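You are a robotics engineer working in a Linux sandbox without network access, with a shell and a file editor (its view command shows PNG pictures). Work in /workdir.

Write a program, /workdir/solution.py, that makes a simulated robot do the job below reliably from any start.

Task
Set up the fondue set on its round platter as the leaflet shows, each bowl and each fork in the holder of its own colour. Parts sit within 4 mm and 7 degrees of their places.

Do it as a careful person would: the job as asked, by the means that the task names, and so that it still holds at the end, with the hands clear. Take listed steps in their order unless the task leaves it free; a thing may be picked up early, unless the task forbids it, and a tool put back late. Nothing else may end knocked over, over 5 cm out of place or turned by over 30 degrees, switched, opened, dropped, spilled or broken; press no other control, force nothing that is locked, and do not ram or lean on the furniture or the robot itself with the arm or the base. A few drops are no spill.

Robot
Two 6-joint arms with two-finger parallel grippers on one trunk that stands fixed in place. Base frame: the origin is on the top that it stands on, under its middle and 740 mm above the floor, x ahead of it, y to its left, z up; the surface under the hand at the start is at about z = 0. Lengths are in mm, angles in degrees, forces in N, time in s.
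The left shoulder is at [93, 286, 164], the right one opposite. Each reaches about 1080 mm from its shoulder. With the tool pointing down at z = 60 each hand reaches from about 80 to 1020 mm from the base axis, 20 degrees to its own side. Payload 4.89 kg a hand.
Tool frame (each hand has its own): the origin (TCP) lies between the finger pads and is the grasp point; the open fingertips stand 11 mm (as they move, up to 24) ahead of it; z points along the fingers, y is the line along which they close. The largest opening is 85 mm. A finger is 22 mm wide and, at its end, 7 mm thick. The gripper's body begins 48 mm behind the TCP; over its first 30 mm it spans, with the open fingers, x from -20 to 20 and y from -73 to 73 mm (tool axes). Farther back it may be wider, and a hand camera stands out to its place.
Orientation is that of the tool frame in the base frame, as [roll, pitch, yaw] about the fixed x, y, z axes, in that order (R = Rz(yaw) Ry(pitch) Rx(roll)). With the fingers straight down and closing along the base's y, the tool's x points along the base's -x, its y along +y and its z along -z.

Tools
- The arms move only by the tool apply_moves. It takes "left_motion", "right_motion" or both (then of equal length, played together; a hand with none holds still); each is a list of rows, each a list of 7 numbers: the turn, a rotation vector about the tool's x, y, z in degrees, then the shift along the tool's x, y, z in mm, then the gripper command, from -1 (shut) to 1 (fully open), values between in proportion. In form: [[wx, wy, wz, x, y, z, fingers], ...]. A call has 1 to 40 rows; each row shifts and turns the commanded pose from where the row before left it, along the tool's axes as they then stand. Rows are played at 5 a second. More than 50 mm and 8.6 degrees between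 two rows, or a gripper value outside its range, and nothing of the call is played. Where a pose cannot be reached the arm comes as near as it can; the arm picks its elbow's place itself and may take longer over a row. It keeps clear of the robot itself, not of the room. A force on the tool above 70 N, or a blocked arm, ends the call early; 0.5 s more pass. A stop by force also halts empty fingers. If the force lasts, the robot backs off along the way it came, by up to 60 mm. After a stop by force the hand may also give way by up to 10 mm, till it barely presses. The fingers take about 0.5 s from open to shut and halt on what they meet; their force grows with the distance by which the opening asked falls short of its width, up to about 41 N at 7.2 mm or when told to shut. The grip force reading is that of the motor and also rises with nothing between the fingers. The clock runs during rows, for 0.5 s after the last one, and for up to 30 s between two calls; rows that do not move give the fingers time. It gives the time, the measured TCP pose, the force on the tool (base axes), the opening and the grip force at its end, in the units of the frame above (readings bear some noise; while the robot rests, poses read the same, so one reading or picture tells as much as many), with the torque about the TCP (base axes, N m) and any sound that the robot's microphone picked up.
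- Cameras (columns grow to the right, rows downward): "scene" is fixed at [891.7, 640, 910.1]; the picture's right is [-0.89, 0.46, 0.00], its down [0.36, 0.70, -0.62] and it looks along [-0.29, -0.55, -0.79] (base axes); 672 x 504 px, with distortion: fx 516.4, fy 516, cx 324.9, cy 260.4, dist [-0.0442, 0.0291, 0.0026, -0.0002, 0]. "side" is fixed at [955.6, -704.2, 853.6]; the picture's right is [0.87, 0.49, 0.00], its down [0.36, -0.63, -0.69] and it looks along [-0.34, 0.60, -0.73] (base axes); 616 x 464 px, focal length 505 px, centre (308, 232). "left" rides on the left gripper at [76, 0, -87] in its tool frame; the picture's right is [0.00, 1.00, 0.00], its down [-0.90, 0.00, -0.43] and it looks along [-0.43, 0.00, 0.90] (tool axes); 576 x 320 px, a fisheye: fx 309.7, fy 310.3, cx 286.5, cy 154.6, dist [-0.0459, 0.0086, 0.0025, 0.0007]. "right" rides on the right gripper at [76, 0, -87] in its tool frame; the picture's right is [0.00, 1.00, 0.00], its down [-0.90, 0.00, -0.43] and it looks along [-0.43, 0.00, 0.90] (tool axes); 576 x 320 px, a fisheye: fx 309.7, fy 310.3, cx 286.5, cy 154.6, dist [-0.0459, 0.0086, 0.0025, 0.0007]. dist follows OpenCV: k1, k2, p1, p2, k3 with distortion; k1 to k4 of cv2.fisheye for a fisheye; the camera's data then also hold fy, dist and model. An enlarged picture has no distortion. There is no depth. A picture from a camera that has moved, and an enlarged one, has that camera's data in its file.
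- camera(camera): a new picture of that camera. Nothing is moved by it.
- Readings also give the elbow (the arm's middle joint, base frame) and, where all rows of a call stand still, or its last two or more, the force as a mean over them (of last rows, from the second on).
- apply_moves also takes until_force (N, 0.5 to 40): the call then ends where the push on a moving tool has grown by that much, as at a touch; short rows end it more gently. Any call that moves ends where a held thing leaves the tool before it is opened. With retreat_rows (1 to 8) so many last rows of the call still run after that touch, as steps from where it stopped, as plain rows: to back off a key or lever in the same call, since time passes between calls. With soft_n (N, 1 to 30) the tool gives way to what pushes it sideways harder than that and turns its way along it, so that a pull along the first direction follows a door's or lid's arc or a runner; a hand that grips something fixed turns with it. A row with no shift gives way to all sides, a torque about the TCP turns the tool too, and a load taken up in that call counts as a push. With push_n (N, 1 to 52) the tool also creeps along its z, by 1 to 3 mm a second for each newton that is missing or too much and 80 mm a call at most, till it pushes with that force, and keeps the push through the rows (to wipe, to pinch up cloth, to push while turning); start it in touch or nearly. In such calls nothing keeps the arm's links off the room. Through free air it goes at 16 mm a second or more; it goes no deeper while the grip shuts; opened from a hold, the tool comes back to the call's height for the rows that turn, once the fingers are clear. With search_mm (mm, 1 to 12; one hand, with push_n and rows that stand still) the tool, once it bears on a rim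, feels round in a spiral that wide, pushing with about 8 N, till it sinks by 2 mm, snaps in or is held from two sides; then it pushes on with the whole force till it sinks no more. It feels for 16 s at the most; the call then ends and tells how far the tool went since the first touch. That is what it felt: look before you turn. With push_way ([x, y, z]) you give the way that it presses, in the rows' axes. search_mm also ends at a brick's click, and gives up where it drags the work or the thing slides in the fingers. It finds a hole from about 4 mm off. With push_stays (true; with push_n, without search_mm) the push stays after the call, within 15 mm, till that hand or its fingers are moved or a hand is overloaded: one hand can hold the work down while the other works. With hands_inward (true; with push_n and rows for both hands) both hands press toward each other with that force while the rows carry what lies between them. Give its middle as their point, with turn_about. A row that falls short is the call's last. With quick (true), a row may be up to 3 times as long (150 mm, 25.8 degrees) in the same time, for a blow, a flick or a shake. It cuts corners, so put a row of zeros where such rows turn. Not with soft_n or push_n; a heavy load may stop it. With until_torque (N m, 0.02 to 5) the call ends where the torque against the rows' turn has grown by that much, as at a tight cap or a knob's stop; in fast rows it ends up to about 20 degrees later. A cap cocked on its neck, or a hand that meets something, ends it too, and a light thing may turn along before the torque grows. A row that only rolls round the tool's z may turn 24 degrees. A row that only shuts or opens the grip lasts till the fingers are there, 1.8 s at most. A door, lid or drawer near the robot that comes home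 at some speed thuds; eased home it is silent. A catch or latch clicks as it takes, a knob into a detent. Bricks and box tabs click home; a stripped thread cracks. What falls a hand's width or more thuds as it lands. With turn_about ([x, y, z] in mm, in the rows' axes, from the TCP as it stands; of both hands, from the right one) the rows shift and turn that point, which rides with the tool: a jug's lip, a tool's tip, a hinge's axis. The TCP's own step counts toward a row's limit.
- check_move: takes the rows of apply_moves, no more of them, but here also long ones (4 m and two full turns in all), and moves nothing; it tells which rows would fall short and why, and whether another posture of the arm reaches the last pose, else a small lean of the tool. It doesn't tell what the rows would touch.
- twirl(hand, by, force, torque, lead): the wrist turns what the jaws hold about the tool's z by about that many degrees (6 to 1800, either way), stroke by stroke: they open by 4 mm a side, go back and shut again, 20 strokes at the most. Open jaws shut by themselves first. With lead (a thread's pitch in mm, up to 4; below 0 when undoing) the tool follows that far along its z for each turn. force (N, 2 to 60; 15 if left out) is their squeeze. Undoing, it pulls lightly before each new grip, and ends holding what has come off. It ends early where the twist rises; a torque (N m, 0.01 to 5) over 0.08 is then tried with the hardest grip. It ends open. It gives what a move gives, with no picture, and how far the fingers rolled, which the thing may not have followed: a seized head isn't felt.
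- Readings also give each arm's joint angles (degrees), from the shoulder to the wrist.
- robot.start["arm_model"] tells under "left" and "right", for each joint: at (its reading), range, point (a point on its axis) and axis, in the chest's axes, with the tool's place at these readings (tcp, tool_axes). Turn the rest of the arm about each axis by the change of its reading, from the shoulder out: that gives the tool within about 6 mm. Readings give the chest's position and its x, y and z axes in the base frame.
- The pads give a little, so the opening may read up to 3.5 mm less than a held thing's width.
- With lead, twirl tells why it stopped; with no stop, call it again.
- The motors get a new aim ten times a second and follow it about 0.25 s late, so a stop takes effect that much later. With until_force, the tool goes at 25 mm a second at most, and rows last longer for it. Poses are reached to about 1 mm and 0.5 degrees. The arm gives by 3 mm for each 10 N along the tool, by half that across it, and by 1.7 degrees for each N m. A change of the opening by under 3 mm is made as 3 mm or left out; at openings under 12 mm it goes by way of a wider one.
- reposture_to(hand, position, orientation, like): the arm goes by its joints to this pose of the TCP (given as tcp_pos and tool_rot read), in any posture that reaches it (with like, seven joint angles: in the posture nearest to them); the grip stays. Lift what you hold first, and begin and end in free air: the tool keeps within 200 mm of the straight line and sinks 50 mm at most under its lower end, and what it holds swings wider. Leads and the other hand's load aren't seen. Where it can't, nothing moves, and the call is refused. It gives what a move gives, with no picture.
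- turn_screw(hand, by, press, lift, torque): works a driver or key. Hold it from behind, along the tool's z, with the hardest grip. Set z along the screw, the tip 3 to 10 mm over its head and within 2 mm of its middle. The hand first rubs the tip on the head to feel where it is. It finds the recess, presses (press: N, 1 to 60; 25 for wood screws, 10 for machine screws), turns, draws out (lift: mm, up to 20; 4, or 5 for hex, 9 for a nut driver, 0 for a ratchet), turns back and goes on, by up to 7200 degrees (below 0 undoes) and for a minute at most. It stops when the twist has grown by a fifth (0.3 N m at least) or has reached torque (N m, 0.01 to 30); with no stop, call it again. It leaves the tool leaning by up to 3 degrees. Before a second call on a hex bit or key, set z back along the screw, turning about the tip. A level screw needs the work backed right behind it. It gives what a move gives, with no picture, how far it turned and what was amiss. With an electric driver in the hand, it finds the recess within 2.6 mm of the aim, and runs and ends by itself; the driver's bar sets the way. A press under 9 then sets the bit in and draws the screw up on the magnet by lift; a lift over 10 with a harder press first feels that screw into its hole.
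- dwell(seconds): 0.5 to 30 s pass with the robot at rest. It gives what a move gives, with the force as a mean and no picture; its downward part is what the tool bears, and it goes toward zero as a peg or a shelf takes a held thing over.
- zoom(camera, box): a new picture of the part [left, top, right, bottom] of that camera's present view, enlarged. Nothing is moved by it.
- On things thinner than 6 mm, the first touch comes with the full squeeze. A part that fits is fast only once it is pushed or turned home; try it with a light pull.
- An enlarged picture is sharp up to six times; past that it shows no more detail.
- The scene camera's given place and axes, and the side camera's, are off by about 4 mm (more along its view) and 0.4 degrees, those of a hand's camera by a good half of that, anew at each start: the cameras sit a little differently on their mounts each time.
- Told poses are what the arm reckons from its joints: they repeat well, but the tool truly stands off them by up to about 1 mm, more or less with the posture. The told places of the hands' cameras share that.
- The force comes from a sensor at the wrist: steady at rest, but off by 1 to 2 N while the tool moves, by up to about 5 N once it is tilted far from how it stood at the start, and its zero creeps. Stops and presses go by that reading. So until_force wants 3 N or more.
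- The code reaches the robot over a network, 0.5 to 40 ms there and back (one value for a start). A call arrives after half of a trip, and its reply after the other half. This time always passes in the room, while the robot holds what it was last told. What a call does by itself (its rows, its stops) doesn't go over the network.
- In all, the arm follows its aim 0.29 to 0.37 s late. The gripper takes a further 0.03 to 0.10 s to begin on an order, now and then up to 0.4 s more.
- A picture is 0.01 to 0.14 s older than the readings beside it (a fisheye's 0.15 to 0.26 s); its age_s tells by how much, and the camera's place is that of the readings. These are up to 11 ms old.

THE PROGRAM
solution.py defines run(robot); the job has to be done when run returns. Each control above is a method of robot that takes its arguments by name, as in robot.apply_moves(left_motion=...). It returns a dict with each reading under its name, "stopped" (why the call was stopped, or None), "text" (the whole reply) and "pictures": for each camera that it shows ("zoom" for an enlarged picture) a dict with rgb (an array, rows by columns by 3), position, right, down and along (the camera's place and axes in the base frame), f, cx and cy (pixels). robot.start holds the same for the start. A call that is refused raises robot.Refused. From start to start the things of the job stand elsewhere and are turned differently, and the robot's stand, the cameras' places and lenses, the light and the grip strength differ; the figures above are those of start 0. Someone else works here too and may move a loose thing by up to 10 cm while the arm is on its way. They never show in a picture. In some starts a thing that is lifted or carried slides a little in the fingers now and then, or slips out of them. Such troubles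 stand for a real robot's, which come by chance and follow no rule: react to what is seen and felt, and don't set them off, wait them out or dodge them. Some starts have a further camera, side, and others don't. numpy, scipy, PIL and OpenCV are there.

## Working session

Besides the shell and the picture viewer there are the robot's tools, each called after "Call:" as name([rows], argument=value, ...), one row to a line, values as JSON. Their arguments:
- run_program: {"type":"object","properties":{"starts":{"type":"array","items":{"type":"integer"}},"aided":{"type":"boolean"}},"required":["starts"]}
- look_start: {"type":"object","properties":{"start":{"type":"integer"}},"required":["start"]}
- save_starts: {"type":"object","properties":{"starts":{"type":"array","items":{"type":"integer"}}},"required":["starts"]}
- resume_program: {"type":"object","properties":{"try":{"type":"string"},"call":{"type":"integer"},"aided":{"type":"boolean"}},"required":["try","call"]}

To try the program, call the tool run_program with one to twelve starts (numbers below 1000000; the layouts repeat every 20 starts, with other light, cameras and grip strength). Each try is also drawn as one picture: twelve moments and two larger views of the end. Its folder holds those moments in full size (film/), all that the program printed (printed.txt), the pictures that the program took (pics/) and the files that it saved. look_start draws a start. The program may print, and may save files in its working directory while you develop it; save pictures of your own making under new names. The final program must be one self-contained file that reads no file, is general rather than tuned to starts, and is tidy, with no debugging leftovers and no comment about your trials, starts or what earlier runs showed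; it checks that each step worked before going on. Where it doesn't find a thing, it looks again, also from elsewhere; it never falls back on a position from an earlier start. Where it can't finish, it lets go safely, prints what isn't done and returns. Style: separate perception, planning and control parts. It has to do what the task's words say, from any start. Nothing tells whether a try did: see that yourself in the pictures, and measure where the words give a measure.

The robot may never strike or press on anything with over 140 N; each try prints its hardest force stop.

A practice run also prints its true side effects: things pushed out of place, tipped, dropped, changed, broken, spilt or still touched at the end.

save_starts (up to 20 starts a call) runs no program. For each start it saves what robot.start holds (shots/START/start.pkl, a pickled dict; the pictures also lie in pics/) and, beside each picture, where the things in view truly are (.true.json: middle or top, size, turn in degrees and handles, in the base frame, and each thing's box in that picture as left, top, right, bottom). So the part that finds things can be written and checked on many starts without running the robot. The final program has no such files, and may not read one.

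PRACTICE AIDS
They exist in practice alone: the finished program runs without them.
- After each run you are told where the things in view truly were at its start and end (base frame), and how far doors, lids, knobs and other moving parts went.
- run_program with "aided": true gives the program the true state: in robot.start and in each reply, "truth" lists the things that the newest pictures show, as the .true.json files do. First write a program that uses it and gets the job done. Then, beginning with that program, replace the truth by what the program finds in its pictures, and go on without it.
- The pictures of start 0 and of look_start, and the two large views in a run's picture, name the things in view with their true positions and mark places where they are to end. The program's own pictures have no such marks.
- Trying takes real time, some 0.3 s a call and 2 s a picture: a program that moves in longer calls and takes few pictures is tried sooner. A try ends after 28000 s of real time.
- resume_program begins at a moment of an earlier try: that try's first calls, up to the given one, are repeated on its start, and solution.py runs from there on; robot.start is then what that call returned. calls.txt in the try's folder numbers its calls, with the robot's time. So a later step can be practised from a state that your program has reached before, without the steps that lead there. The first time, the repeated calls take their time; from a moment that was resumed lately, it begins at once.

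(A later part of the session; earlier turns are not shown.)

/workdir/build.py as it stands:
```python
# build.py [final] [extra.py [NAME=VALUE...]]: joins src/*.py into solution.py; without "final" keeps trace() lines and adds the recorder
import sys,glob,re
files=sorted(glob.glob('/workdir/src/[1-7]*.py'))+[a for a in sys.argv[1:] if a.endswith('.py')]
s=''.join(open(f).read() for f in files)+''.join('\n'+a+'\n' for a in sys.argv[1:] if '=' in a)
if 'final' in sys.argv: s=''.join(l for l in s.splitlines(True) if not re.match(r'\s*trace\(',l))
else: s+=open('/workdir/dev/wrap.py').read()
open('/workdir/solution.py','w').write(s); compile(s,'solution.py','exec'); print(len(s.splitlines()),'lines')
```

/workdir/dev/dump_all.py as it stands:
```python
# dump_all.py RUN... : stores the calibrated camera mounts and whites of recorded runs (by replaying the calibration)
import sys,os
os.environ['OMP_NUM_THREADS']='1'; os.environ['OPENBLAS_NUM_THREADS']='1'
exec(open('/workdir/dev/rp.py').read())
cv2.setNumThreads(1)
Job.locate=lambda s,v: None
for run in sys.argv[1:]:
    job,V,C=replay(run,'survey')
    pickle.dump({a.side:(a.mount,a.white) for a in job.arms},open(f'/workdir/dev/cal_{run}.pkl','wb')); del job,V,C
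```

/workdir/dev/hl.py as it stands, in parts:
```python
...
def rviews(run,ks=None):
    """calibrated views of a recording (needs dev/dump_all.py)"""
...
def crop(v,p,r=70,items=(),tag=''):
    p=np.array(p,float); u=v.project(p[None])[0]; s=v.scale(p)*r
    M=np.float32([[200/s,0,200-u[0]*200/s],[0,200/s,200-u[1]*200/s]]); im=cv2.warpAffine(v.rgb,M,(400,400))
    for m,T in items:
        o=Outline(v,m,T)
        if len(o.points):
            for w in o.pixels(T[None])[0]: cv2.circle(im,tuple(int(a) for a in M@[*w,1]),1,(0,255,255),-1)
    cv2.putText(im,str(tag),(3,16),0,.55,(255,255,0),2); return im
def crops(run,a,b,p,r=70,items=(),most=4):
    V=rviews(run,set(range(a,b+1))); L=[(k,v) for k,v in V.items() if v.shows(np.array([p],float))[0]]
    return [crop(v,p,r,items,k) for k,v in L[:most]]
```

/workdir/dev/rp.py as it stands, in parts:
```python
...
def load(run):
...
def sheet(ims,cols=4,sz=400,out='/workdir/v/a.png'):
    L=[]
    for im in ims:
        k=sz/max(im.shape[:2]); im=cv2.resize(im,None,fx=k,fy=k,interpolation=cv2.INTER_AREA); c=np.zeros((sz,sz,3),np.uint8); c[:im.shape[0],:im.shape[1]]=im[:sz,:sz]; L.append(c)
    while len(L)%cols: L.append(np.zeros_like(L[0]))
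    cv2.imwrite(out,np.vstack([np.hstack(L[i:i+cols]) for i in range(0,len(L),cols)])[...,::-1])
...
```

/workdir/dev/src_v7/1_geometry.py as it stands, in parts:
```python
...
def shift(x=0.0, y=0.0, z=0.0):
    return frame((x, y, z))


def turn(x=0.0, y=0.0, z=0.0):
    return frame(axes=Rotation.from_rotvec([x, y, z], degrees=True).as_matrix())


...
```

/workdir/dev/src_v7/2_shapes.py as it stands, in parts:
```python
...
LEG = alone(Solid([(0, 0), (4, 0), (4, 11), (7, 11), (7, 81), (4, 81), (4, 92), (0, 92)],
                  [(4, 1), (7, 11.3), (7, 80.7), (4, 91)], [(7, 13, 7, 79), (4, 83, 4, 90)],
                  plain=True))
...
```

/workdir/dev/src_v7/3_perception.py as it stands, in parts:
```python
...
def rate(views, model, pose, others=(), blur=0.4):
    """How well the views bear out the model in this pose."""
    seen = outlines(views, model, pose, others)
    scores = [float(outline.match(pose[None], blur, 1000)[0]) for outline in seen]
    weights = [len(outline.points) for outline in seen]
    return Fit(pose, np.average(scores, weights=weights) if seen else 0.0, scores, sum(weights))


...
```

```bash
cd /workdir && sed -n 230,484p src/7_*.py
```

```text
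        kind, tool = part.kind, part.pose @ grip
        if part.has_fallen:
            self.travel(arm, part.raised(kind.clearance) @ grip, self.scene.terrain())
        arm.move(part.raised(kind.clearance - 14) @ grip)
        touched = arm.feel(tool, 6, 5)
        trace("at grip", touched, (inv(tool) @ arm.pose)[:3, 3])
        if touched and norm(arm.pose[:3, 3] - tool[:3, 3]) > 3:
            raise Mishap("the fingers met something on the way down")
        view = arm.look(surroundings(kind, part.pose, 8))
        found = fit([view], kind.shown(part.pose), part.pose, (3, 3, 2, 1, 1, 2 * bool(kind.period)),
                    self.scene.solids(part), (0, 0, kind.tips), count=1000)
        trace("  confirm", pt(inv(part.pose) @ found.pose), found.score, painted([view], part.paint, found.pose))
        if found.score < 0.22:
            raise Mishap("it is no longer between the fingers")
        arm.held, arm.origin = squeezed(inv(arm.pose) @ part.pose, grip), part.pose
        arm.set_fingers(kind.width - 12, 4)
        self.check_hold(arm, part)

    def lift(self, arm, part):
        rise = part.kind.stand.height + 12 if part.is_standing_rod else 20
        arm.move(part.raised(rise) @ inv(part.pose) @ arm.pose, stride=10)
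        if part.has_fallen and part.kind.stand:
            arm.move(way_out(self.scene.terrain(part), arm.pose @ arm.held, part.kind.hull) @ arm.pose, stride=10)
        trace("lifted", arm.opening)
        self.check_hold(arm, part)

    def check_hold(self, arm, part):
        if not arm.holds(part.kind.width):
            raise Mishap("the fingers do not hold it")

    def lay_down(self, arm, part):
        """Lays a fallen part down at a flat place with room round it, turned as far upright as the hand can."""
        terrain = self.scene.terrain(part)
        places = open_places(terrain, arm.limb, self.scene.flats)
        pose, tool, cost = choose_rest(terrain, arm.limb, part.kind, places, arm.held)
        if cost >= TOUCHING:
            raise Mishap("there is no room to lay it down")
        trace("lay down", pt(pose), pt(tool @ DOWN), cost)
        self.travel(arm, shift(z=12) @ tool, terrain, part)
        self.check_hold(arm, part)
        touched = arm.feel(shift(z=-8) @ tool, 4, 1.5)
        trace("    laid", touched, (arm.pose - tool)[:3, 3])
        part.left_at = pose
        self.let_go(arm, part)

    def hand_over(self, giver, part):
        """Holds a rod that was lying upright, lets the other hand take it from above, and returns that arm."""
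        scene, taker = self.scene, self.other(giver)
        terrain = scene.terrain(part)
        self.travel(giver, meeting_pose(terrain, giver.limb, taker.limb, giver.held, part.kind.hull), terrain, part)
        self.check_hold(giver, part)
        part.pose, taker.parked = giver.pose @ giver.held, False
        trace("presented", pt(part.pose), giver.pose[:3, 3])
        with scene.keeping_off(hand_bulk(giver.pose, giver.opening)):
            self.grasp(taker, part, self.approach(taker, part))
        taker.origin, giver.held = part.stood_at, None
        giver.set_fingers(45)
        giver.move(giver.pose @ shift(z=-70), stride=15)
        self.travel(giver, camera_at(450, 480 * giver.sign, 470), terrain)
        giver.parked = True
        return taker

    # ---- setting a part down

    def see_held(self, arm, part, goal):
        """Looks at the held part over its goal and updates its pose in the fingers, which it may have slid in.

        A fork is seen end on, so that a slide and a swing look alike; it is reckoned anew only after a touch.
        """
        self.check_hold(arm, part)
        views = [arm.look(np.vstack([surroundings(part.kind, pose, 10) for pose in (arm.pose @ arm.held, goal)])),
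                 arm.look()]
        if not part.kind.lean:
            arm.held = held_pose(views, part.kind, arm.held)
        return views

    def see_platter(self, views, part, pose):
        """Updates the poses of the platter and the part's holder from views that show the part at this pose."""
        scene, hiding = self.scene, placed(part.kind.model, pose)
        found = fit(views, scene.assembly(part), scene.platter, (6, 6, 3, 0, 0, 3), hiding)
        trace("  platter", pt(found.pose), np.array(found.scores) * 100)
        if found.score < 0.2:
            raise Mishap("the platter is not where it was seen")
        scene.platter = found.pose
        if part.holder:
            found = fit(views, part.holder.kind.model, scene.pose_of(part.holder), (2.5, 2.5, 0, 0, 0, 0),
                        scene.solids(part, part.holder) + hiding, count=500)
            trace("  holder", (found.pose - scene.platter)[:2, 3], found.score)
            if found.score > 0.25:
                scene.note_fitted(part.holder, found.pose)

    def lower(self, arm, part, goal, depth):
        """Lowers the held part by touch into a holder of this depth; lifts it again unless it went home."""
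        kind, tool = part.kind, goal @ inv(arm.held)

        def gap():
            return arm.pose[2, 3] - tool[2, 3]

        arm.move(shift(z=depth + kind.slack + 1.5) @ tool, stride=10)
        touched = arm.feel(tool if kind.fall else shift(z=-15) @ tool, 5, 1.5)
        trace("    gap", touched, (arm.pose - tool)[:3, 3])
        if kind.firm and gap() > kind.slack:
            arm.probe(10, 4)
            trace("    probed", (arm.pose - tool)[:3, 3])
        self.check_hold(arm, part)
        stop = gap()
        if stop <= kind.slack and (touched or kind.fall) and (not kind.lean or self.is_in_tube(arm)):
            return True
        slide = max(wrap(stop, depth), -4) if kind.lean and touched else 0.0     # it met the rim or the floor
        arm.move(shift(z=depth + HOVER + slide - gap()) @ arm.pose, stride=10)
        if kind.lean:
            arm.held = swung_fork(arm.look(surroundings(kind, arm.pose @ arm.held, 10)), arm.held @ shift(z=-slide))
        return False

    def is_in_tube(self, arm):
        """Whether the lowered fork meets a wall on both sides; beside its tube it would go down just as far."""
        standing = arm.pose
        arm.move(shift(z=2) @ standing, rest=0)
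        left, right = (arm.push(shift(z=2) @ standing @ shift(y=side)) for side in (-5.5, 5.5))
        arm.move(shift(z=2) @ standing, stride=3)
        trace("    walls", left @ standing[:3, :3], right @ standing[:3, :3], (inv(standing) @ arm.pose)[:3, 3], rotation_vector(inv(standing) @ arm.pose), arm.opening)
        return (left - right) @ standing[:3, 1] > 1.5

    def lean(self, arm, part):
        """Rests a fork against the rim of its holder, on its foot; let go upright, it would topple and skid."""
        foot = frame((arm.pose @ arm.held)[:3, 3]) @ turn(z=heading(arm.pose))
        outward = np.sign(foot[:2, 1] @ (foot - self.scene.platter)[:2, 3])
        leant = foot @ shift(y=outward * (part.kind.play + 0.9)) @ turn(x=-outward * part.kind.lean)
        arm.move(leant @ inv(foot) @ arm.pose, stride=2)
        arm.feel(shift(z=-8) @ arm.pose, 4, 1)

    def seat(self, arm, part):
        """Carries the part to its holder, lowers it until it is home, and lets go."""
        scene, kind = self.scene, part.kind
        spin, _ = choose_spin(scene.terrain(part, part.holder), arm.limb, kind, scene.seat_of(part), arm.held)

        def goal(height=0.0):
            return shift(z=kind.fall + height) @ scene.seat_of(part) @ turn(z=spin)

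        trace("seat", pt(goal() @ inv(arm.held) @ DOWN), _)
        self.travel(arm, goal(kind.depth + HOVER) @ inv(arm.held), scene.terrain(part), part)
        for offset in offsets(kind):
            views = self.see_held(arm, part, goal())
            self.see_platter(views, part, arm.pose @ arm.held)
            if not kind.period:
                spin = heading(inv(scene.seat_of(part)) @ arm.pose @ arm.held)
            if self.lower(arm, part, shift(*offset) @ goal(), kind.depth):
                if kind.lean:
                    self.lean(arm, part)
                part.left_at = goal(-kind.fall)
                return self.let_go(arm, part)
        raise Mishap("it does not go into its holder")

    def let_go(self, arm, part):
        kind, arm.held = part.kind, None
        arm.set_fingers(max(arm.asked, max(arm.opening, kind.width) + RELEASE))
        arm.move(shift(z=kind.clearance + 5) @ arm.pose, stride=15)

    def verify(self, arm, part):
        """Looks whether the part that was let go sits in its place."""
        scene, kind, part.pose = self.scene, part.kind, None
        place = inv(scene.platter) @ part.left_at
        arm.set_fingers(WIDEST)
        views = [arm.look(), arm.look(surroundings(kind, part.left_at, 28 if kind.lean else 14))]
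        self.see_platter(views, part, part.left_at)
        found = seated_fit(views[1], kind, part.paint, scene.platter @ place, scene.solids())
        if found is None:
            raise Mishap("it does not sit in its place")
        scene.note_fitted(part, found.pose)

    def put_back(self, arm, part):
        """Sets a held part down where it was taken from."""
        if arm.origin is None:
            raise Mishap("there is no place to put it back")
        part.pose, kind = arm.origin, part.kind
        goal = part.left_at = part.home()
        rise = kind.stand.height + HOVER if part.is_standing_rod else 20
        self.travel(arm, shift(z=rise) @ goal @ inv(arm.held), self.scene.terrain(part), part)
        for offset in offsets(kind) if part.is_standing_rod else ():
            self.see_held(arm, part, goal)
            if self.lower(arm, part, shift(*offset) @ goal, kind.stand.height):
                return
        arm.feel(shift(z=-15) @ goal @ inv(arm.held), 5, 2)

    def free_hand(self, arm, part):
        """After a mishap: sets down what the hand holds, opens it and draws it back."""
        arm.rest()
        if arm.held is not None and arm.holds(part.kind.width):
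            try:
                self.take_turn(arm)
                self.put_back(arm, part)
            except Mishap:
                if arm.holds(part.kind.width):
                    arm.feel(shift(z=-(arm.pose @ arm.held)[2, 3] - 5) @ arm.pose, 5, 4)
        self.let_go(arm, part)

    # ---- the whole

    def install(self, part):
        """One try at a part: it ends seen in its place, or laid down better if it had fallen, or in a mishap."""
        if part.pose is None:
            raise Mishap("it was not found")
        arm = min(self.arms, key=lambda arm: norm(carry(part.pose, (0, 0, part.kind.tips))[:2] - arm.limb.base))
        self.take_turn(arm)
        grip = self.approach(arm, part)
        if self.scene.is_seated(part, part.pose):
            return self.scene.note_fitted(part, part.pose)
        self.grasp(arm, part, grip)
        self.lift(arm, part)
        if part.has_fallen:
            if not any(np.array_equal(grip, cross) for cross, _ in cross_grips(part.kind)):
                return self.lay_down(arm, part)
            arm = self.hand_over(arm, part)
        self.seat(arm, part)
        self.verify(arm, part)

    def assemble(self):
        """Fits the parts in the leaflet's order; within one step, a part that gave trouble waits for the others.

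        After each mishap, and at the end, everything is looked over again.
        """
        tries = Counter()
        while missing := [part for part in self.scene.parts if not part.fitted]:
            part = min((part for part in missing if part.sort == missing[0].sort), key=lambda part: tries[part])
            tries[part] += 1
            if tries[part] > self.TRIES:
                return
            try:
                self.install(part)
            except Mishap as mishap:
                print(f"{part.name}: {mishap}")
                trace("MISHAP", part.name, mishap)
                part.upset = True
                for arm in sorted(self.arms, key=lambda arm: arm.held is not None):
                    with suppress(Mishap):
                        if not arm.parked:
                            self.free_hand(arm, part)
            if not part.fitted or len(missing) == 1:
                self.look_round()

    def run(self):
        self.look_round()
        self.assemble()
        for arm in self.arms:
            with suppress(Mishap):
                self.park(arm)
        missing = [part.name for part in self.scene.parts if not part.fitted]
        if missing or not self.scene.parts:
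            print("Not done:", ", ".join(missing) or "everything")
        else:
            print("The fondue set is complete.")


def run(robot):
    Job(robot).run()
```

```bash
cd /workdir && python3 build.py final && cat dev/t.sh dev/hl.py dev/rp.py dev/ed.py dev/res.py dev/j7.py dev/wrap.py; ls runs | tail -30
```

```text
1952 lines
#!/bin/bash
# t.sh run [from-call]
cat /workdir/runs/$1/trace.txt | sed 's/^\[\([0-9]*\) t[0-9]*\]/\1/' | awk -v a=${2:-0} -v b=${3:-99999} '($1+0>=a && $1+0<=b) || $1+0==0' | cut -c1-${W:-140}
exec(open('/workdir/dev/rp.py').read())
def mkview(d):
    v=View.__new__(View); v.image=d['rgb'].astype(np.float32); v.size=np.array(v.image.shape[1::-1]); v.focal=d['f']; v.centre=d['c']
    v.tool,v.mount,v.opening,v.white=d['tool'],d['mount'],d['opening'],d['white']; v._fields={}; v._paints={}; return v
def held(sort=None):
    for f in sorted(glob.glob('/workdir/dev/held_*.pkl')):
        for d in pickle.load(open(f,'rb')):
            if sort in(None,d['sort']): d['run']=f.split('held_')[1][:-4]; d['views']=[mkview(v) for v in d['views']]; yield d
import re
def rviews(run,ks=None):
    """calibrated views of a recording (needs dev/dump_all.py)"""
    C=load(run)
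    if 'left' not in C[0][2].get('pictures',{}): C[0][2].update({k:v for k,v in pickle.load(open('/workdir/shots/0/start.pkl','rb')).items() if k in('pictures','arm_model')})
    cal=pickle.load(open(f'/workdir/dev/cal_{run}.pkl','rb')); arms={h:Arm(Fake(C),h) for h in cal}; V={}
    for i,(n,kw,rep) in enumerate(C):
        if n=='apply_moves':
            for h in arms:
                if h+'_motion' in kw: arms[h].reading=rep
        if n=='zoom' and (ks is None or i in ks):
            p=rep['pictures']['zoom']; a=arms[kw['camera']]; m,w=cal[a.side]
            V[i]=View(p,a.pose,m,a.opening,w); V[i].side=a.side
    return V
def tr(run,pat):
    """(call, pose, line) of trace lines that match"""
    out=[]
    for l in open(f'/workdir/runs/{run}/trace.txt'):
        if re.search(pat,l):
            m=re.search(r'\((\S+) (\S+) (\S+) h(\S+) t',l); x=[float(a) for a in m.groups()] if m else [0]*4
            out.append((int(l[1:].split()[0]),shift(*x[:3])@turn(z=x[3]),l.strip()))
    return out
def truth_at(run,n,name,_c={}):
    if run not in _c:
        f=open(f'/workdir/runs/{run}/calls.pkl','rb'); L=[]
        while True:
            try: r=pickle.load(f)[2]
            except Exception: break
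            T=r.get('truth') or []; L.append(T.get('things',[]) if isinstance(T,dict) else T)
        _c[run]=L
    for k in range(n,-1,-1):
        t=[t for t in _c[run][k] if name in t['name']]
        if t: return t
def crop(v,p,r=70,items=(),tag=''):
    p=np.array(p,float); u=v.project(p[None])[0]; s=v.scale(p)*r
    M=np.float32([[200/s,0,200-u[0]*200/s],[0,200/s,200-u[1]*200/s]]); im=cv2.warpAffine(v.rgb,M,(400,400))
    for m,T in items:
        o=Outline(v,m,T)
        if len(o.points):
            for w in o.pixels(T[None])[0]: cv2.circle(im,tuple(int(a) for a in M@[*w,1]),1,(0,255,255),-1)
    cv2.putText(im,str(tag),(3,16),0,.55,(255,255,0),2); return im
def crops(run,a,b,p,r=70,items=(),most=4):
    V=rviews(run,set(range(a,b+1))); L=[(k,v) for k,v in V.items() if v.shows(np.array([p],float))[0]]
    return [crop(v,p,r,items,k) for k,v in L[:most]]
# offline helpers: loads src into this namespace, reads recorded runs, draws overlays
import glob,pickle,sys,time
_fs=sorted(glob.glob('/workdir/src/[1-7]*.py'))
for _f in _fs: exec(compile(open(_f).read(),_f,'exec'))
View.rgb=property(lambda s: np.clip(s.image,0,255).astype(np.uint8))
np.set_printoptions(precision=2,suppress=True,linewidth=200)
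def trace(*a): print(*[round(float(x),2) if isinstance(x,(float,np.floating)) else x for x in a])
def pt(T): return '(%.1f %.1f %.1f h%.1f t%.1f)' % (*T[:3, 3], heading(T), tilt(T))
def load(run):
    d=f'/workdir/runs/{run}' if not run.startswith('/') else run
    f=open(glob.glob(d+'/**/calls.pkl',recursive=True)[0],'rb'); out=[]
    while True:
        try: n,kw,rep=pickle.load(f)
        except Exception: break
        for p in rep.get('pictures',{}).values(): p['rgb']=cv2.imdecode(p['rgb'],1)
        out.append((n,kw,rep))
    return out
class Fake:
    class Refused(Exception): pass
    def __init__(s,calls): s.start=calls[0][2]; s.calls=calls; s.n=0
    def __getattr__(s,name):
        def call(**kw):
            s.n+=1
            if s.n>=len(s.calls) or s.calls[s.n][0]!=name: raise SystemExit(f'diverged at {s.n}')
            return s.calls[s.n][2]
        return call
def views(calls):
    arms={h:Arm(Fake(calls),h) for h in('left','right')}; V={}
    for i,(n,kw,rep) in enumerate(calls):
        if n=='apply_moves':
            for h in arms:
                if h+'_motion' in kw: arms[h].reading=rep
        if n=='zoom':
            p=rep['pictures']['zoom']; a=arms.get(kw['camera'])
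            V[i]=View(p,a.pose,a.mount,a.opening) if a else View(p,camera_pose(p),np.eye(4)); V[i].side=kw['camera']
    return V
def draw(v,items=(),tag='',mask=False):
    im=v.rgb.copy()
    if mask: im[v.free<.5]//=2; im[v.free<.5]+=np.uint8([0,0,90])
    for m,T in items:
        o=Outline(v,m,T)
        if len(o.points):
            for u in o.pixels(T[None])[0]: cv2.circle(im,(int(u[0]*16),int(u[1]*16)),14,(0,255,255),-1,cv2.LINE_AA,4)
    cv2.putText(im,str(tag),(3,16),0,.55,(255,255,0),2); return im
def sheet(ims,cols=4,sz=400,out='/workdir/v/a.png'):
    L=[]
    for im in ims:
        k=sz/max(im.shape[:2]); im=cv2.resize(im,None,fx=k,fy=k,interpolation=cv2.INTER_AREA); c=np.zeros((sz,sz,3),np.uint8); c[:im.shape[0],:im.shape[1]]=im[:sz,:sz]; L.append(c)
    while len(L)%cols: L.append(np.zeros_like(L[0]))
    cv2.imwrite(out,np.vstack([np.hstack(L[i:i+cols]) for i in range(0,len(L),cols)])[...,::-1])
def replay(run,until=None):
    """replays the job on a recording; returns job, views (all looks in order, with .n), calls"""
    C=load(run); rb=Fake(C); job=Job(rb); V={}
    old=Arm.look
    def look(s,*a,**k):
        v=old(s,*a,**k); v.n=rb.n; v.side=s.side; V[rb.n]=v; return v
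    Arm.look=look
    try: (getattr(job,until) if until else job.run)()
    except (SystemExit,Exception) as e: print('replay ended:',repr(e))
    Arm.look=old
    return job,V,C
def cal_views(run):
    """views with calibrated mounts and white, without replaying the job"""
    C=load(run); V=views(C); ks=[k for k in V if V[k].side!='scene']; S=[V[k] for k in ks[:12]]
    pl=find_platter(Overview(S,(230,-620),(820,620))); P={}
    for h,a,b in(('left',0,12),('right',6,17)):
        m,P[h]=hand_eye([V[k] for k in ks[b:b+5]],pl); w=white_of(S[a:a+6])
        for v in V.values():
            if v.side==h: v.mount=m; v.white=w
    return V,P,C
def sub(f,*pairs):
    import glob
    f=glob.glob(f'/workdir/src/{f}_*.py')[0]; s=open(f).read()
    for a,b in zip(pairs[::2],pairs[1::2]):
        assert s.count(a)==1,(s.count(a),a); s=s.replace(a,b)
    open(f,'w').write(s)
def between(f,a,b,new):
    import glob
    f=glob.glob(f'/workdir/src/{f}_*.py')[0]; s=open(f).read(); assert s.count(a)==1,(s.count(a),a); i=s.index(a); j=s.index(b,i) if b else len(s)
    open(f,'w').write(s[:i]+new+s[j:])


# resumes in the middle of a job: RUN = recording whose calibration is used, DONE = number of fitted parts, PL = platter (x, y, heading)
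def prepare(robot):
    import pickle
    s = pickle.load(open(f'/workdir/runs/{RUN}/calls.pkl', 'rb'))[2]
    for p in s['pictures'].values(): p['rgb'] = cv2.imdecode(p['rgb'], 1)
    s.update({k: v for k, v in robot.start.items() if k != 'pictures'}); robot.start = s
    job = Job(robot); cal = pickle.load(open(f'/workdir/dev/cal_{RUN}.pkl', 'rb')); sc = job.scene
    for a in job.arms: a.mount, a.white = cal[a.side]; a.asked = a.opening
    sc.platter = shift(*PL[:2]) @ turn(z=PL[2])
    sc.parts = parts_list(['red', 'yellow', 'green', 'blue', 'purple'], ['green', 'blue', 'purple', 'red', 'yellow'])
    sc.parts[-5:] = sorted(sc.parts[-5:], key=lambda part: sc.seat_of(part)[1, 3])
    for p in sc.parts[:DONE]: p.pose, p.fitted = p.seat, True
    return job
def run(robot):
    job = prepare(robot)
    for p in job.scene.parts: p.upset = p.name in globals().get('UPSET', ())
    install = job.install
    def stop(part):
        if job.scene.parts.index(part) >= globals().get('UPTO', 99): raise SystemExit
        install(part)
    job.install = stop
    with suppress(SystemExit): job.run()


def run(robot):
    """lets parts fall on their way now and then"""
    job = Job(robot) if 'RUN' not in globals() else prepare(robot)
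    rng = np.random.default_rng(int(robot.start['pictures']['left']['rgb'].sum()) % 100000 + SEED)
    travel, install, dropped = job.travel, job.install, set()
    def fall(arm, goal, terrain, part=None):
        if part is None or part.upset or part in dropped or rng.random() > CHANCE.get(part.sort, 0):
            return travel(arm, goal, terrain, part)
        dropped.add(part)
        steps = arm._steps(route(terrain, arm.limb, arm.pose, goal, arm.opening, carry(arm.held, part.kind.hull)), 30, 8)
        k = int(rng.integers(3, len(steps) - 2)); shut = 2 * arm.asked / WIDEST - 1; arm.asked = min(WIDEST, part.kind.width + 10)
        rows = [[*map(float, s), shut if i < k else 2 * arm.asked / WIDEST - 1] for i, s in enumerate(steps[:k + 3])]
        if not part.kind.stand and not part.kind.wall:
            lean = rng.choice([-1, 1]) * rng.uniform(0, 8)
            for row in rows[k - 3:k]:
                row[1] += lean; row[:3] = [float(a * min(1, 8.4 / (norm(row[:3]) + 1e-6))) for a in row[:3]]
        for i in range(0, len(rows), 40): arm.reading = arm.robot.apply_moves(**{arm.side + '_motion': rows[i:i + 40]})
        trace('DROP', part.name, k, len(steps), pt(arm.pose @ arm.held))
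        raise Mishap('dropped')
    job.travel = fall
    job.look_round()
    while True:
        job.assemble()
        missing = [p for p in job.scene.parts if not p.fitted]
        if not missing: break
        part = max((p for p in missing if p.sort == missing[0].sort), key=lambda p: (p.upset, len(p.missed_at)))
        print('GIVEN UP', part.name); trace('GIVEN UP', part.name)
        if part.sort not in ('tin', 'crown', 'bowl', 'guard', 'fork'): break
        job.scene.parts.remove(part)
    for arm in job.arms:
        with suppress(Mishap): job.park(arm)


# ---- development wrapper (records every call) ----
import pickle as _pk, traceback as _tb, time as _time
class _Rec:
    def __init__(s, robot):
        s._r = robot; s.start = robot.start; s.Refused = robot.Refused; s._f = open('calls.pkl', 'wb'); s.n = 0; s.t = 0
        s._put('start', {}, robot.start)
    def _put(s, name, kw, rep):
        rep = dict(rep)
        if 'pictures' in rep: rep['pictures'] = {k: dict(v, rgb=cv2.imencode('.png', np.asarray(v['rgb']))[1]) for k, v in rep['pictures'].items()}
        _pk.dump((name, kw, rep), s._f); s._f.flush()
    def __getattr__(s, name):
        def call(**kw):
            rep = getattr(s._r, name)(**kw); s.n += 1; s.t = rep.get('time', s.t); s._put(name, kw, rep); return rep
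        return call
_REC = [None]
def trace(*a):
    np.set_printoptions(precision=1, suppress=True, linewidth=200)
    print(f'[{_REC[0].n} t{_REC[0].t:.0f}]', *[round(float(x), 2) if isinstance(x, (float, np.floating)) else x for x in a], file=_LOG, flush=True)
def pt(T): return '(%.1f %.1f %.1f h%.1f t%.1f)' % (*T[:3, 3], heading(T), tilt(T))
_run = run
def run(robot):
    global _LOG
    _LOG = open('trace.txt', 'w')
    _REC[0] = _Rec(robot); t0 = _time.process_time()
    try: _run(_REC[0])
    except Exception: _tb.print_exc(); _tb.print_exc(file=_LOG)
    print('calls', _REC[0].n, 'sim', _REC[0].t, 'cpu', round(_time.process_time() - t0))
025_start15
025_start6
025_start8
026_start14
027_start14
028_start12
029_start14
030_start116
030_start117
030_start118
030_start119
030_start121
030_start125
031_start14
032_start14
033_start119
033_start200
033_start203
033_start207
033_start209
033_start211
034_start14
035_start14
036_start209
037_start1
037_start12
037_start17
037_start3
037_start5
037_start8
```

```bash
cd /workdir && W=200 dev/t.sh 037_start3 1180 1300 | head -120
```

```text
1181     laid True [-0.2  0.7 -0.9]
1211 stock (526.7 -4.4 -0.4 h-0.1 t0.0) 0.41
1211   spot red fork 0 (706.5 384.5 7.9 h-0.0 t0.0) 0.22 0.7
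1211   spot red fork 2 (581.2 228.4 15.1 h160.2 t83.1) 0.21 0.99
1211   spot red fork 2 (581.9 226.0 27.5 h160.2 t85.0) 0.3 1.0
1211   spot red fork 3 (583.7 228.9 41.5 h160.8 t89.1) 0.35 1.0
1211   there? blue fork 0.24 4
1211   there? purple fork 0.42 4
1211   there? green fork 0.43 4
1211   there? yellow fork 0.31 4
1211   there? pan 0.58 6
1211   there? purple bowl 0.47 8
1211   there? blue bowl 0.52 4
1211   there? green bowl 0.42 6
1211   there? yellow bowl 0.59 7
1211   there? red bowl 0.49 4
1213 grip red fork (441.4 278.4 64.1 h-167.2 t0.9) 17.54
1217 inspect red fork (583.4 228.6 37.9 h160.7 t88.0) [37.  42.1] 0.98
1217 grip red fork (441.6 278.3 63.6 h-167.3 t2.0) 12.71
1220 at grip False [ 0.1  0.3 -0.4]
1221   confirm (0.2 0.2 -0.1 h-0.0 t0.1) 0.39 0.0
1224 lifted 12.4
1225 presented (537.5 191.3 78.9 h-25.8 t0.2) [519.4 200.2 229.7]
1225 grip red fork (535.9 189.5 275.7 h34.2 t9.8) 4.69
1229 inspect red fork (535.2 191.0 76.7 h-25.8 t0.8) [47.3 36.7] 0.99
1229 grip red fork (535.8 189.4 273.5 h34.2 t9.3) 8.13
1231 at grip False [0.5 0.  0.3]
1232   confirm (-0.4 0.5 0.1 h0.0 t0.2) 0.32 0.97
1235 MISHAP red fork the left hand fell short by 44 mm (None)
1274 stock (526.8 -4.1 -0.4 h-0.1 t0.0) 0.38
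1274   spot red fork 0 (713.7 422.4 4.3 h0.0 t0.0) 0.29 0.66
1274   spot red fork 3 (535.7 174.9 5.3 h66.4 t86.4) 0.31 1.0
1274   spot red fork 3 (538.7 173.8 19.6 h67.3 t90.4) 0.34 1.0
1274   there? blue fork 0.24 3
1274   there? purple fork 0.37 4
1274   there? green fork 0.39 2
1274   there? yellow fork 0.36 3
1274   there? pan 0.52 6
1274   there? purple bowl 0.44 4
1274   there? blue bowl 0.53 4
1274   there? green bowl 0.41 4
1274   there? yellow bowl 0.58 6
1274   there? red bowl 0.47 4
1276 grip red fork (597.0 313.2 39.0 h67.3 t0.4) 0.43
1280 inspect red fork (536.0 174.8 13.4 h66.5 t88.7) [44.6 44.6] 0.98
1280 grip red fork (596.0 312.8 37.1 h66.5 t1.3) -4.58
1283 at grip False [-0.4 -0.5  0.3]
1284   confirm (0.4 -0.1 -0.7 h-0.0 t0.0) 0.41 0.94
1287 lifted 12.4
1288 presented (539.0 189.9 78.8 h-25.4 t0.3) [520.1 198.7 230.1]
1288 grip red fork (536.2 187.9 275.6 h49.6 t10.1) 4.82
1292 inspect red fork (533.1 189.1 77.3 h-25.4 t1.4) [45.9 41.7] 0.99
1292 grip red fork (535.7 188.4 274.2 h49.6 t8.8) 8.24
1294 at grip False [-0.5  0.5 -0.1]
1295   confirm (-0.1 0.4 -0.5 h0.0 t0.1) 0.33 0.98
1298 MISHAP red fork the left hand fell short by 43 mm (None)
```

```bash
cd /workdir && cat > /tmp/a.py <<'E'
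import pickle,numpy as np
np.set_printoptions(precision=1,suppress=True,linewidth=200)
f=open('runs/037_start3/calls.pkl','rb')
for i in range(1240):
    n,kw,rep=pickle.load(f)
    if i in(1225,1233,1234,1235,1236,1237):
        print(i,n,{k:(len(v),np.array(v)[0]) if k.endswith('motion') else v for k,v in kw.items()})
        print(rep['text'][:1500] if i==1235 else [rep[k] for k in('left_tcp_pos','left_tool_rot','left_joint angles','left_force')])
E
python3 /tmp/a.py; grep -n "presented\|MISHAP\|DROP\|GIVEN" runs/037_start3/trace.txt | cut -c1-150; grep -h "presented" -A8 runs/024*/trace.txt | cut -c1-150 | head -20
```

```text
1225 apply_moves {'left_motion': (40, array([  0. ,  -0. ,   0. ,  -0.9,  -0.5, -27. ,  -1. ]))}
[[519.4, 200.2, 229.7], [-145.5, 89.9, -171.2], [-4.7, 32.5, 0.0, 147.1, 269.5, 59.6, 0.0], [-3.2, -0.2, 1.3]]
1233 apply_moves {'right_motion': (4, array([ 0.,  0.,  0.,  0.,  0.,  0., -1.]))}
[[519.6, 200.0, 229.7], [-150.3, 89.8, -176.1], [-4.6, 32.5, 0.0, 147.1, 269.4, 59.6, 0.0], [-2.5, -0.8, 0.5]]
1234 apply_moves {'left_motion': (3, array([0. , 0. , 0. , 0. , 0. , 0. , 0.1]))}
[[519.6, 200.0, 229.6], [-150.5, 89.8, -176.3], [-4.6, 32.5, 0.0, 147.1, 269.4, 59.6, 0.0], [-3.4, -0.3, 1.2]]
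1235 apply_moves {'left_motion': (7, array([ -0. ,  -0. ,   0. ,   0. ,   0. , -14. ,   0.1]))}
time: 2521.0
left_tcp_pos: [496.0, 211.5, 232.0]
left_tool_rot: [175.1, 89.4, 149.4]
left_force: [-2.6, -0.5, 1.0]
left_moment: [0.13, 0.16, 0.32]
left_grip_width: 45.2
left_grip_force: 0.0
left_joint angles: [-8.3, 31.6, 0.0, 151.8, 272.7, 56.0, -0.5]
left_elbow: [280.9, 445.1, 526.1]
left hand out of reach, approached as far as the arm can: row 3 (row 3: joint 4 at its end (1 is at the shoulder); short by 16.0 mm and 1.0 degrees)
right_tcp_pos: [535.4, 189.2, 273.3]
right_tool_rot: [179.5, 9.3, -145.9]
right_force: [1.7, -0.5, -0.3]
right_moment: [0.09, 0.28, -0.01]
right_grip_width: 12.4
right_grip_force: 22.7
right_joint angles: [42.3, 33.2, 0.0, 60.3, 102.8, 90.9, 8.2]
right_elbow: [226.8, -257.8, 520.0]
left joints allow a turn about the tool's z of: [170.0, -170.0]
chest position: [-0.1, -0.3, 163.9]
chest axes: [[1.0, 0.0, 0.0], [0.0, 1.0, 0.0], [0.0, 0.0, 1.0]]
1236 apply_moves {'left_motion': (3, array([0. , 0. , 0. , 0. , 0. , 0. , 0.1]))}
[[496.1, 211.5, 231.8], [176.8, 89.3, 151.1], [-8.3, 31.6, 0.0, 151.8, 272.7, 56.0, -0.5], [-3.0, -0.6, 1.0]]
1237 apply_moves {'left_motion': (3, array([0. , 0. , 0. , 0. , 0. , 0. , 0.3]))}
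[[496.1, 211.5, 231.8], [176.7, 89.3, 151.0], [-8.3, 31.6, 0.0, 151.8, 272.7, 56.0, -0.5], [-2.7, -0.8, 0.6]]
89:[143 t283] DROP leg 25 28 (562.8 -59.3 50.7 h-104.4 t0.2)
90:[143 t283] MISHAP leg dropped
122:[192 t384] MISHAP leg there is no room to take hold of it
166:[265 t525] MISHAP leg it is not where it was seen
195:[314 t623] MISHAP leg there is no room to take hold of it
222:[359 t723] presented (586.8 -47.4 232.6 h35.2 t0.3) [570.4 -58.9 254.4]
241:[394 t801] presented (587.0 -48.2 230.6 h35.0 t0.5) [570.2 -59.9 253.4]
274:[448 t904] MISHAP red bowl the left hand fell short by 241 mm (stopped in row 5 (left hand): the held thing left the tool; the commanded pose is n
335:[548 t1089] DROP purple bowl 5 21 (554.9 183.2 106.0 h-26.6 t9.9)
336:[548 t1089] MISHAP purple bowl dropped
401:[652 t1280] DROP guard 19 28 (514.6 67.8 201.6 h-24.2 t0.4)
402:[652 t1280] MISHAP guard dropped
420:[691 t1362] MISHAP guard the fingers met something on the way down
438:[730 t1443] MISHAP guard the fingers met something on the way down
456:[769 t1525] MISHAP guard the fingers met something on the way down
474:[808 t1607] MISHAP guard the fingers met something on the way down
492:[847 t1685] MISHAP guard the fingers met something on the way down
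510:[886 t1768] MISHAP guard the fingers met something on the way down
528:[925 t1854] MISHAP guard the fingers met something on the way down
542:[956 t1892] GIVEN UP guard
555:[984 t1979] MISHAP yellow fork it does not sit in its place
576:[1027 t2074] DROP red fork 25 41 (480.0 67.7 203.7 h-39.2 t1.5)
577:[1027 t2074] MISHAP red fork dropped
667:[1225 t2501] presented (537.5 191.3 78.9 h-25.8 t0.2) [519.4 200.2 229.7]
673:[1235 t2521] MISHAP red fork the left hand fell short by 44 mm (None)
694:[1288 t2632] presented (539.0 189.9 78.8 h-25.4 t0.3) [520.1 198.7 230.1]
700:[1298 t2652] MISHAP red fork the left hand fell short by 43 mm (None)
720:[1352 t2753] presented (539.2 191.2 78.9 h-25.5 t0.1) [520.  200.1 229.9]
726:[1362 t2774] MISHAP red fork the left hand fell short by 44 mm (None)
744:[1410 t2874] MISHAP red fork the fingers met something on the way down
764:[1455 t2973] presented (537.9 190.6 78.4 h-26.1 t0.5) [517.4 200.4 229.5]
772:[1469 t2999] MISHAP red fork the left hand fell short by 50 mm (None)
787:[1514 t3090] MISHAP red fork it is not where it was seen
802:[1545 t3128] GIVEN UP red fork
[41 t1092] presented (536.2 -47.0 218.3 h37.9 t0.1) [520.4 -59.3 369.2]
[41 t1092] grip green fork (534.6 -44.6 415.1 h-52.1 t10.0) 4.69
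[45 t1102] inspect green fork (529.2 -48.7 218.2 h37.9 t2.4) [42.9 33.7] 0.99
[45 t1102] grip green fork (535.5 -45.3 414.9 h-52.1 t9.0) 0.38
[47 t1107] at grip False [-0.3  0.  -0.6]
[48 t1107]   confirm (-0.7 -0.7 0.3 h-0.0 t0.2) 0.33 0.18
[52 t1120] seat (654.3 6.0 219.5 h-29.9 t9.9) 0.0
[55 t1124]   held fork [-6.  -0.   1.7] 0.3
[55 t1124]   platter (530.9 3.9 -1.1 h-0.0 t0.0) [39.4 37.5]
```

```bash
cd /workdir && W=150 dev/t.sh 037_start17 170 380 | grep -v "there?" | head -70; W=150 dev/t.sh 037_start8 155 330 | grep -v "there?" | head -50
```

```text
183 stock (538.7 0.6 0.1 h1.7 t0.0) 0.45
183   spot guard 0 (465.1 355.7 10.8 h-0.0 t0.0) 0.43 1.0
183   spot trivet 0 (635.2 -255.0 11.4 h-0.1 t0.0) 0.53 1.0
183   spot pan 0 (475.0 -365.0 11.1 h45.0 t0.0) 0.55 0.88
183   spot red bowl 0 (507.2 214.6 11.5 h0.0 t0.0) 0.5 0.88
183   spot yellow bowl 0 (625.8 385.1 11.8 h-0.0 t0.0) 0.46 0.86
183   spot green bowl 0 (680.5 214.5 12.3 h0.0 t0.0) 0.43 0.9
183   spot blue bowl 0 (325.8 214.5 -1.1 h0.0 t0.0) 0.46 0.8
183   spot purple bowl 0 (593.4 214.7 11.8 h0.0 t0.0) 0.41 0.89
183   spot leg 0 (681.3 384.7 9.0 h0.0 t0.0) 0.47 1.0
183   spot leg 0 (680.0 338.6 12.2 h-0.0 t0.0) 0.53 1.0
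183   spot leg 0 (681.3 384.7 9.0 h0.0 t0.0) 0.47 1.0
183   spot leg 2 (437.9 159.0 -6.2 h-2.5 t85.3) 0.32 0.88
183   spot leg 2 (447.3 155.3 8.1 h2.2 t93.6) 0.34 0.93
183   spot yellow fork 0 (560.2 442.3 9.1 h0.0 t0.0) 0.39 0.94
183   spot red fork 0 (637.9 443.5 5.9 h0.0 t0.0) 0.38 0.99
183   spot green fork 0 (714.7 443.9 3.1 h0.0 t0.0) 0.44 0.98
183   spot green fork 0 (710.7 440.6 14.2 h0.0 t0.0) 0.45 0.98
183   spot purple fork 0 (674.3 442.5 8.6 h-0.0 t0.0) 0.47 0.99
183   spot blue fork 0 (598.1 442.2 9.9 h0.0 t0.0) 0.43 0.99
185 grip leg (681.3 381.8 75.8 h90.0 t10.0) 14.03
189 inspect leg (680.0 384.3 13.0 h-0.0 t0.0) [75.  69.7] 1.0
189 grip leg (680.8 381.5 79.8 h105.0 t10.0) 5.2
193 inspect leg (680.1 383.9 13.0 h-0.0 t0.0) [68.8 70. ] 1.0
193 grip leg (680.8 381.1 79.8 h105.0 t10.0) 0.2
195 at grip False [ 0.  -0.   0.5]
196   confirm (-0.3 0.7 -0.2 h-0.0 t0.0) 0.71 0.99
198 lifted 14.0
198 seat (572.3 -55.4 89.4 h-43.7 t10.1) 0.0
201   held [-0.3  0.  -0.1] [ 0.  -0.2 -0. ] 0.61 [-1.1  0.1  0.7] [ 0.   0.3 -0. ] 0.62
201   platter (538.4 0.4 -0.6 h1.9 t0.0) [50.8 45.4]
203     gap True [-0.2 -0.   0.8]
208   platter (538.1 0.2 -0.1 h1.8 t0.0) [41.9 50.7]
208   free (0.1 0.2 -0.8 h-0.0 t0.1) 0.74
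208   verify (0.3 -0.3 -0.1 h0.0 t0.0) 0.74 0.99
208 grip leg (470.5 156.3 26.4 h-29.7 t3.6) 1293.94
212 inspect leg (453.1 157.5 -3.7 h0.4 t89.4) [46.8 58.6] 0.99
212 grip leg (474.8 157.8 16.3 h-31.6 t0.7) 2450.14
216 inspect leg (453.9 157.4 -3.8 h0.4 t89.8) [45.5 60.8] 0.99
216 grip leg (475.8 157.6 16.1 h-31.6 t0.4) 2452.51
220 inspect leg (454.6 157.4 -3.6 h0.4 t90.4) [46.1 59.9] 0.99
220 grip leg (476.8 157.7 16.1 h-31.6 t0.5) 2575.27
224 inspect leg (454.0 157.3 -2.9 h0.4 t90.7) [45.9 60.5] 0.99
224 grip leg (476.2 157.6 16.6 h-31.6 t0.7) 2421.98
224 MISHAP leg there is no room to take hold of it
255 stock (538.6 0.5 -0.1 h1.7 t0.0) 0.45
255   spot guard 0 (464.7 355.5 12.0 h0.0 t0.0) 0.42 1.0
255   spot trivet 0 (635.2 -255.0 12.2 h-0.0 t0.0) 0.54 1.0
255   spot pan 0 (475.3 -364.9 11.9 h44.7 t0.0) 0.56 0.85
255   spot red bowl 0 (507.3 214.7 12.4 h-0.0 t0.0) 0.49 0.8
255   spot yellow bowl 0 (625.6 385.1 12.3 h0.0 t0.0) 0.48 0.82
255   spot green bowl 0 (679.5 214.5 15.0 h-0.0 t0.0) 0.43 0.73
255   spot blue bowl 0 (325.8 214.3 -0.4 h0.0 t0.0) 0.51 0.87
255   spot purple bowl 0 (593.2 214.9 12.2 h-0.0 t0.0) 0.44 0.83
255   spot leg 0 (680.1 338.7 12.3 h0.0 t0.0) 0.54 1.0
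255   spot leg 2 (437.3 153.1 -3.2 h5.7 t83.4) 0.29 0.97
255   spot leg 3 (241.9 613.1 50.9 h-38.9 t34.9) 0.38 0.99
255   spot yellow fork 0 (559.9 441.7 6.3 h0.0 t0.0) 0.36 0.98
255   spot red fork 0 (637.6 442.2 10.1 h0.0 t0.0) 0.41 0.99
255   spot green fork 0 (715.5 443.0 5.8 h0.0 t0.0) 0.47 0.98
255   spot purple fork 0 (675.8 442.4 9.0 h-0.0 t0.0) 0.43 0.99
255   spot blue fork 0 (598.6 442.2 7.2 h-0.0 t0.0) 0.43 0.99
257 grip leg (680.1 338.7 78.9 h0.0 t0.0) 0.0
261 inspect leg (680.0 338.4 13.0 h0.0 t0.0) [68.9 72.7] 1.0
261 grip leg (680.0 338.4 79.6 h0.0 t0.0) -5.0
263 at grip False [ 0.7  1.  -0. ]
264   confirm (0.6 -0.1 -0.0 h0.0 t0.1) 0.67 0.99
266 lifted 14.0
266 seat (470.1 -1.0 89.5 h-43.5 t0.1) 0.0
269   held [-0.1  0.1 -0.1] [ 0.2 -0.1  0. ] 0.6 [-0.3  0.1  0.1] [ 0.3 -0.1  0. ] 0.61
156 inspect leg (680.3 383.3 13.0 h-0.0 t0.0) [72.1 67.4] 1.0
156 grip leg (680.3 380.4 79.8 h90.0 t10.0) -0.18
158 at grip False [-0.1 -0.1  0.9]
159   confirm (0.2 0.4 -0.7 h0.0 t0.2) 0.7 0.99
161 lifted 14.1
161 seat (603.8 63.3 89.2 h-75.8 t9.9) 0.13
162 DROP leg 6 31 (666.6 316.4 101.7 h-34.1 t0.2)
162 MISHAP leg dropped
193 stock (570.6 2.4 0.2 h-1.0 t0.0) 0.41
193   spot guard 0 (464.9 355.1 13.0 h0.0 t0.0) 0.42 1.0
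193   spot trivet 0 (634.7 -254.8 12.7 h0.1 t0.0) 0.54 1.0
193   spot pan 0 (475.0 -364.7 12.4 h44.9 t0.0) 0.51 0.86
193   spot red bowl 0 (507.3 214.3 12.0 h-0.0 t0.0) 0.47 0.91
193   spot yellow bowl 0 (580.6 341.4 11.4 h0.0 t0.0) 0.51 0.94
193   spot green bowl 0 (680.4 214.4 12.5 h0.0 t0.0) 0.43 0.86
193   spot blue bowl 0 (420.2 214.3 11.6 h-0.0 t0.0) 0.49 0.89
193   spot purple bowl 0 (593.5 214.4 12.4 h0.0 t0.0) 0.41 0.94
193   spot leg 2 (636.0 376.5 5.7 h-118.4 t73.2) 0.28 0.69
193   spot leg 3 (218.2 594.4 117.4 h-5.0 t77.0) 0.27 0.99
193   spot leg 3 (305.6 599.4 104.1 h-165.8 t59.4) 0.29 0.99
193   spot yellow fork 0 (562.1 441.8 10.5 h0.0 t0.0) 0.42 0.98
193   spot red fork 0 (637.7 441.8 12.1 h-0.0 t0.0) 0.4 0.99
193   spot green fork 0 (717.2 440.7 5.0 h-0.0 t0.0) 0.42 0.98
193   spot purple fork 0 (677.7 441.3 5.4 h-0.0 t0.0) 0.51 0.98
193   spot blue fork 0 (599.9 441.7 10.6 h0.0 t0.0) 0.45 0.99
195 grip leg (256.5 589.4 156.7 h14.2 t30.8) 1.19
199 inspect leg (234.8 592.4 159.5 h11.5 t125.3) [ 6.6 28.9] 0.33
199 MISHAP leg it is not where it was seen
230 stock (570.6 2.4 0.2 h-1.0 t0.0) 0.43
230   spot guard 0 (465.2 355.4 13.2 h0.0 t0.0) 0.42 0.99
230   spot trivet 0 (634.8 -254.8 12.5 h-0.0 t0.0) 0.56 1.0
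230   spot pan 0 (474.8 -365.0 12.2 h45.1 t0.0) 0.52 0.86
230   spot red bowl 0 (507.5 214.5 11.9 h-0.0 t0.0) 0.49 0.92
230   spot yellow bowl 0 (580.6 341.6 11.7 h0.0 t0.0) 0.51 0.93
230   spot green bowl 0 (680.4 214.6 12.2 h-0.0 t0.0) 0.45 0.87
230   spot blue bowl 0 (420.4 214.6 12.3 h-0.0 t0.0) 0.5 0.92
230   spot purple bowl 0 (593.5 214.6 12.1 h0.0 t0.0) 0.42 0.96
230   spot leg 2 (634.6 373.4 13.7 h-117.3 t75.3) 0.27 0.8
230   spot leg 2 (593.5 293.8 35.7 h62.6 t102.9) 0.29 0.8
230   spot leg 3 (306.1 599.0 67.3 h-165.0 t66.5) 0.27 0.92
230   spot yellow fork 0 (560.5 441.2 12.4 h0.0 t0.0) 0.36 0.99
230   spot red fork 0 (638.0 442.9 6.4 h-0.0 t0.0) 0.37 0.99
230   spot green fork 0 (717.2 444.3 4.4 h-0.0 t0.0) 0.35 0.98
230   spot green fork 0 (712.2 440.1 15.7 h0.0 t0.0) 0.35 0.98
230   spot purple fork 0 (675.8 442.5 8.9 h-0.0 t0.0) 0.37 0.98
230   spot blue fork 0 (599.5 442.2 9.1 h0.0 t0.0) 0.4 0.99
232 grip leg (251.3 585.9 113.4 h15.0 t23.6) 0.75
236 inspect leg (230.1 577.1 113.4 h17.0 t118.3) [26.8  0.2] 0.38
236 MISHAP leg it is not where it was seen
267 stock (570.5 2.3 0.2 h-1.0 t0.0) 0.42
```

```bash
cd /workdir && cat > /tmp/a.py <<'E'
exec(open('dev/hl.py').read())
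V=rviews('037_start17',set(range(209,225)))
T=shift(453.9,157.4,-3.8)@turn(z=0.4)@turn(y=89.8)
T2=shift(447,156,7)@turn(z=0.4)@turn(y=90)
ks=sorted(V)[:4]
for k in ks: print(k,V[k].eye)
ims=[crop(V[k],(495,157,5),90,[(LEG,T)],k) for k in ks]+[crop(V[k],(495,157,5),90,[(LEG,T2)],k) for k in ks[:2]]
print(rate([V[k] for k in ks[:2]],LEG,T).scores,rate([V[k] for k in ks[:2]],LEG,T2).scores)
del V
ims+=crops('037_start8',163,193,(612,334,19),90,most=2)
sheet(ims,4)
E
python3 /tmp/a.py
```

```text
210 [382.22 125.85 235.25]
212 [402.84 191.75 196.5 ]
214 [388.08 132.53 226.37]
216 [409.19 196.6  185.87]
[0.4585088789463043, 0.5661840438842773] [0.5068608522415161, 0.42671144008636475]
```

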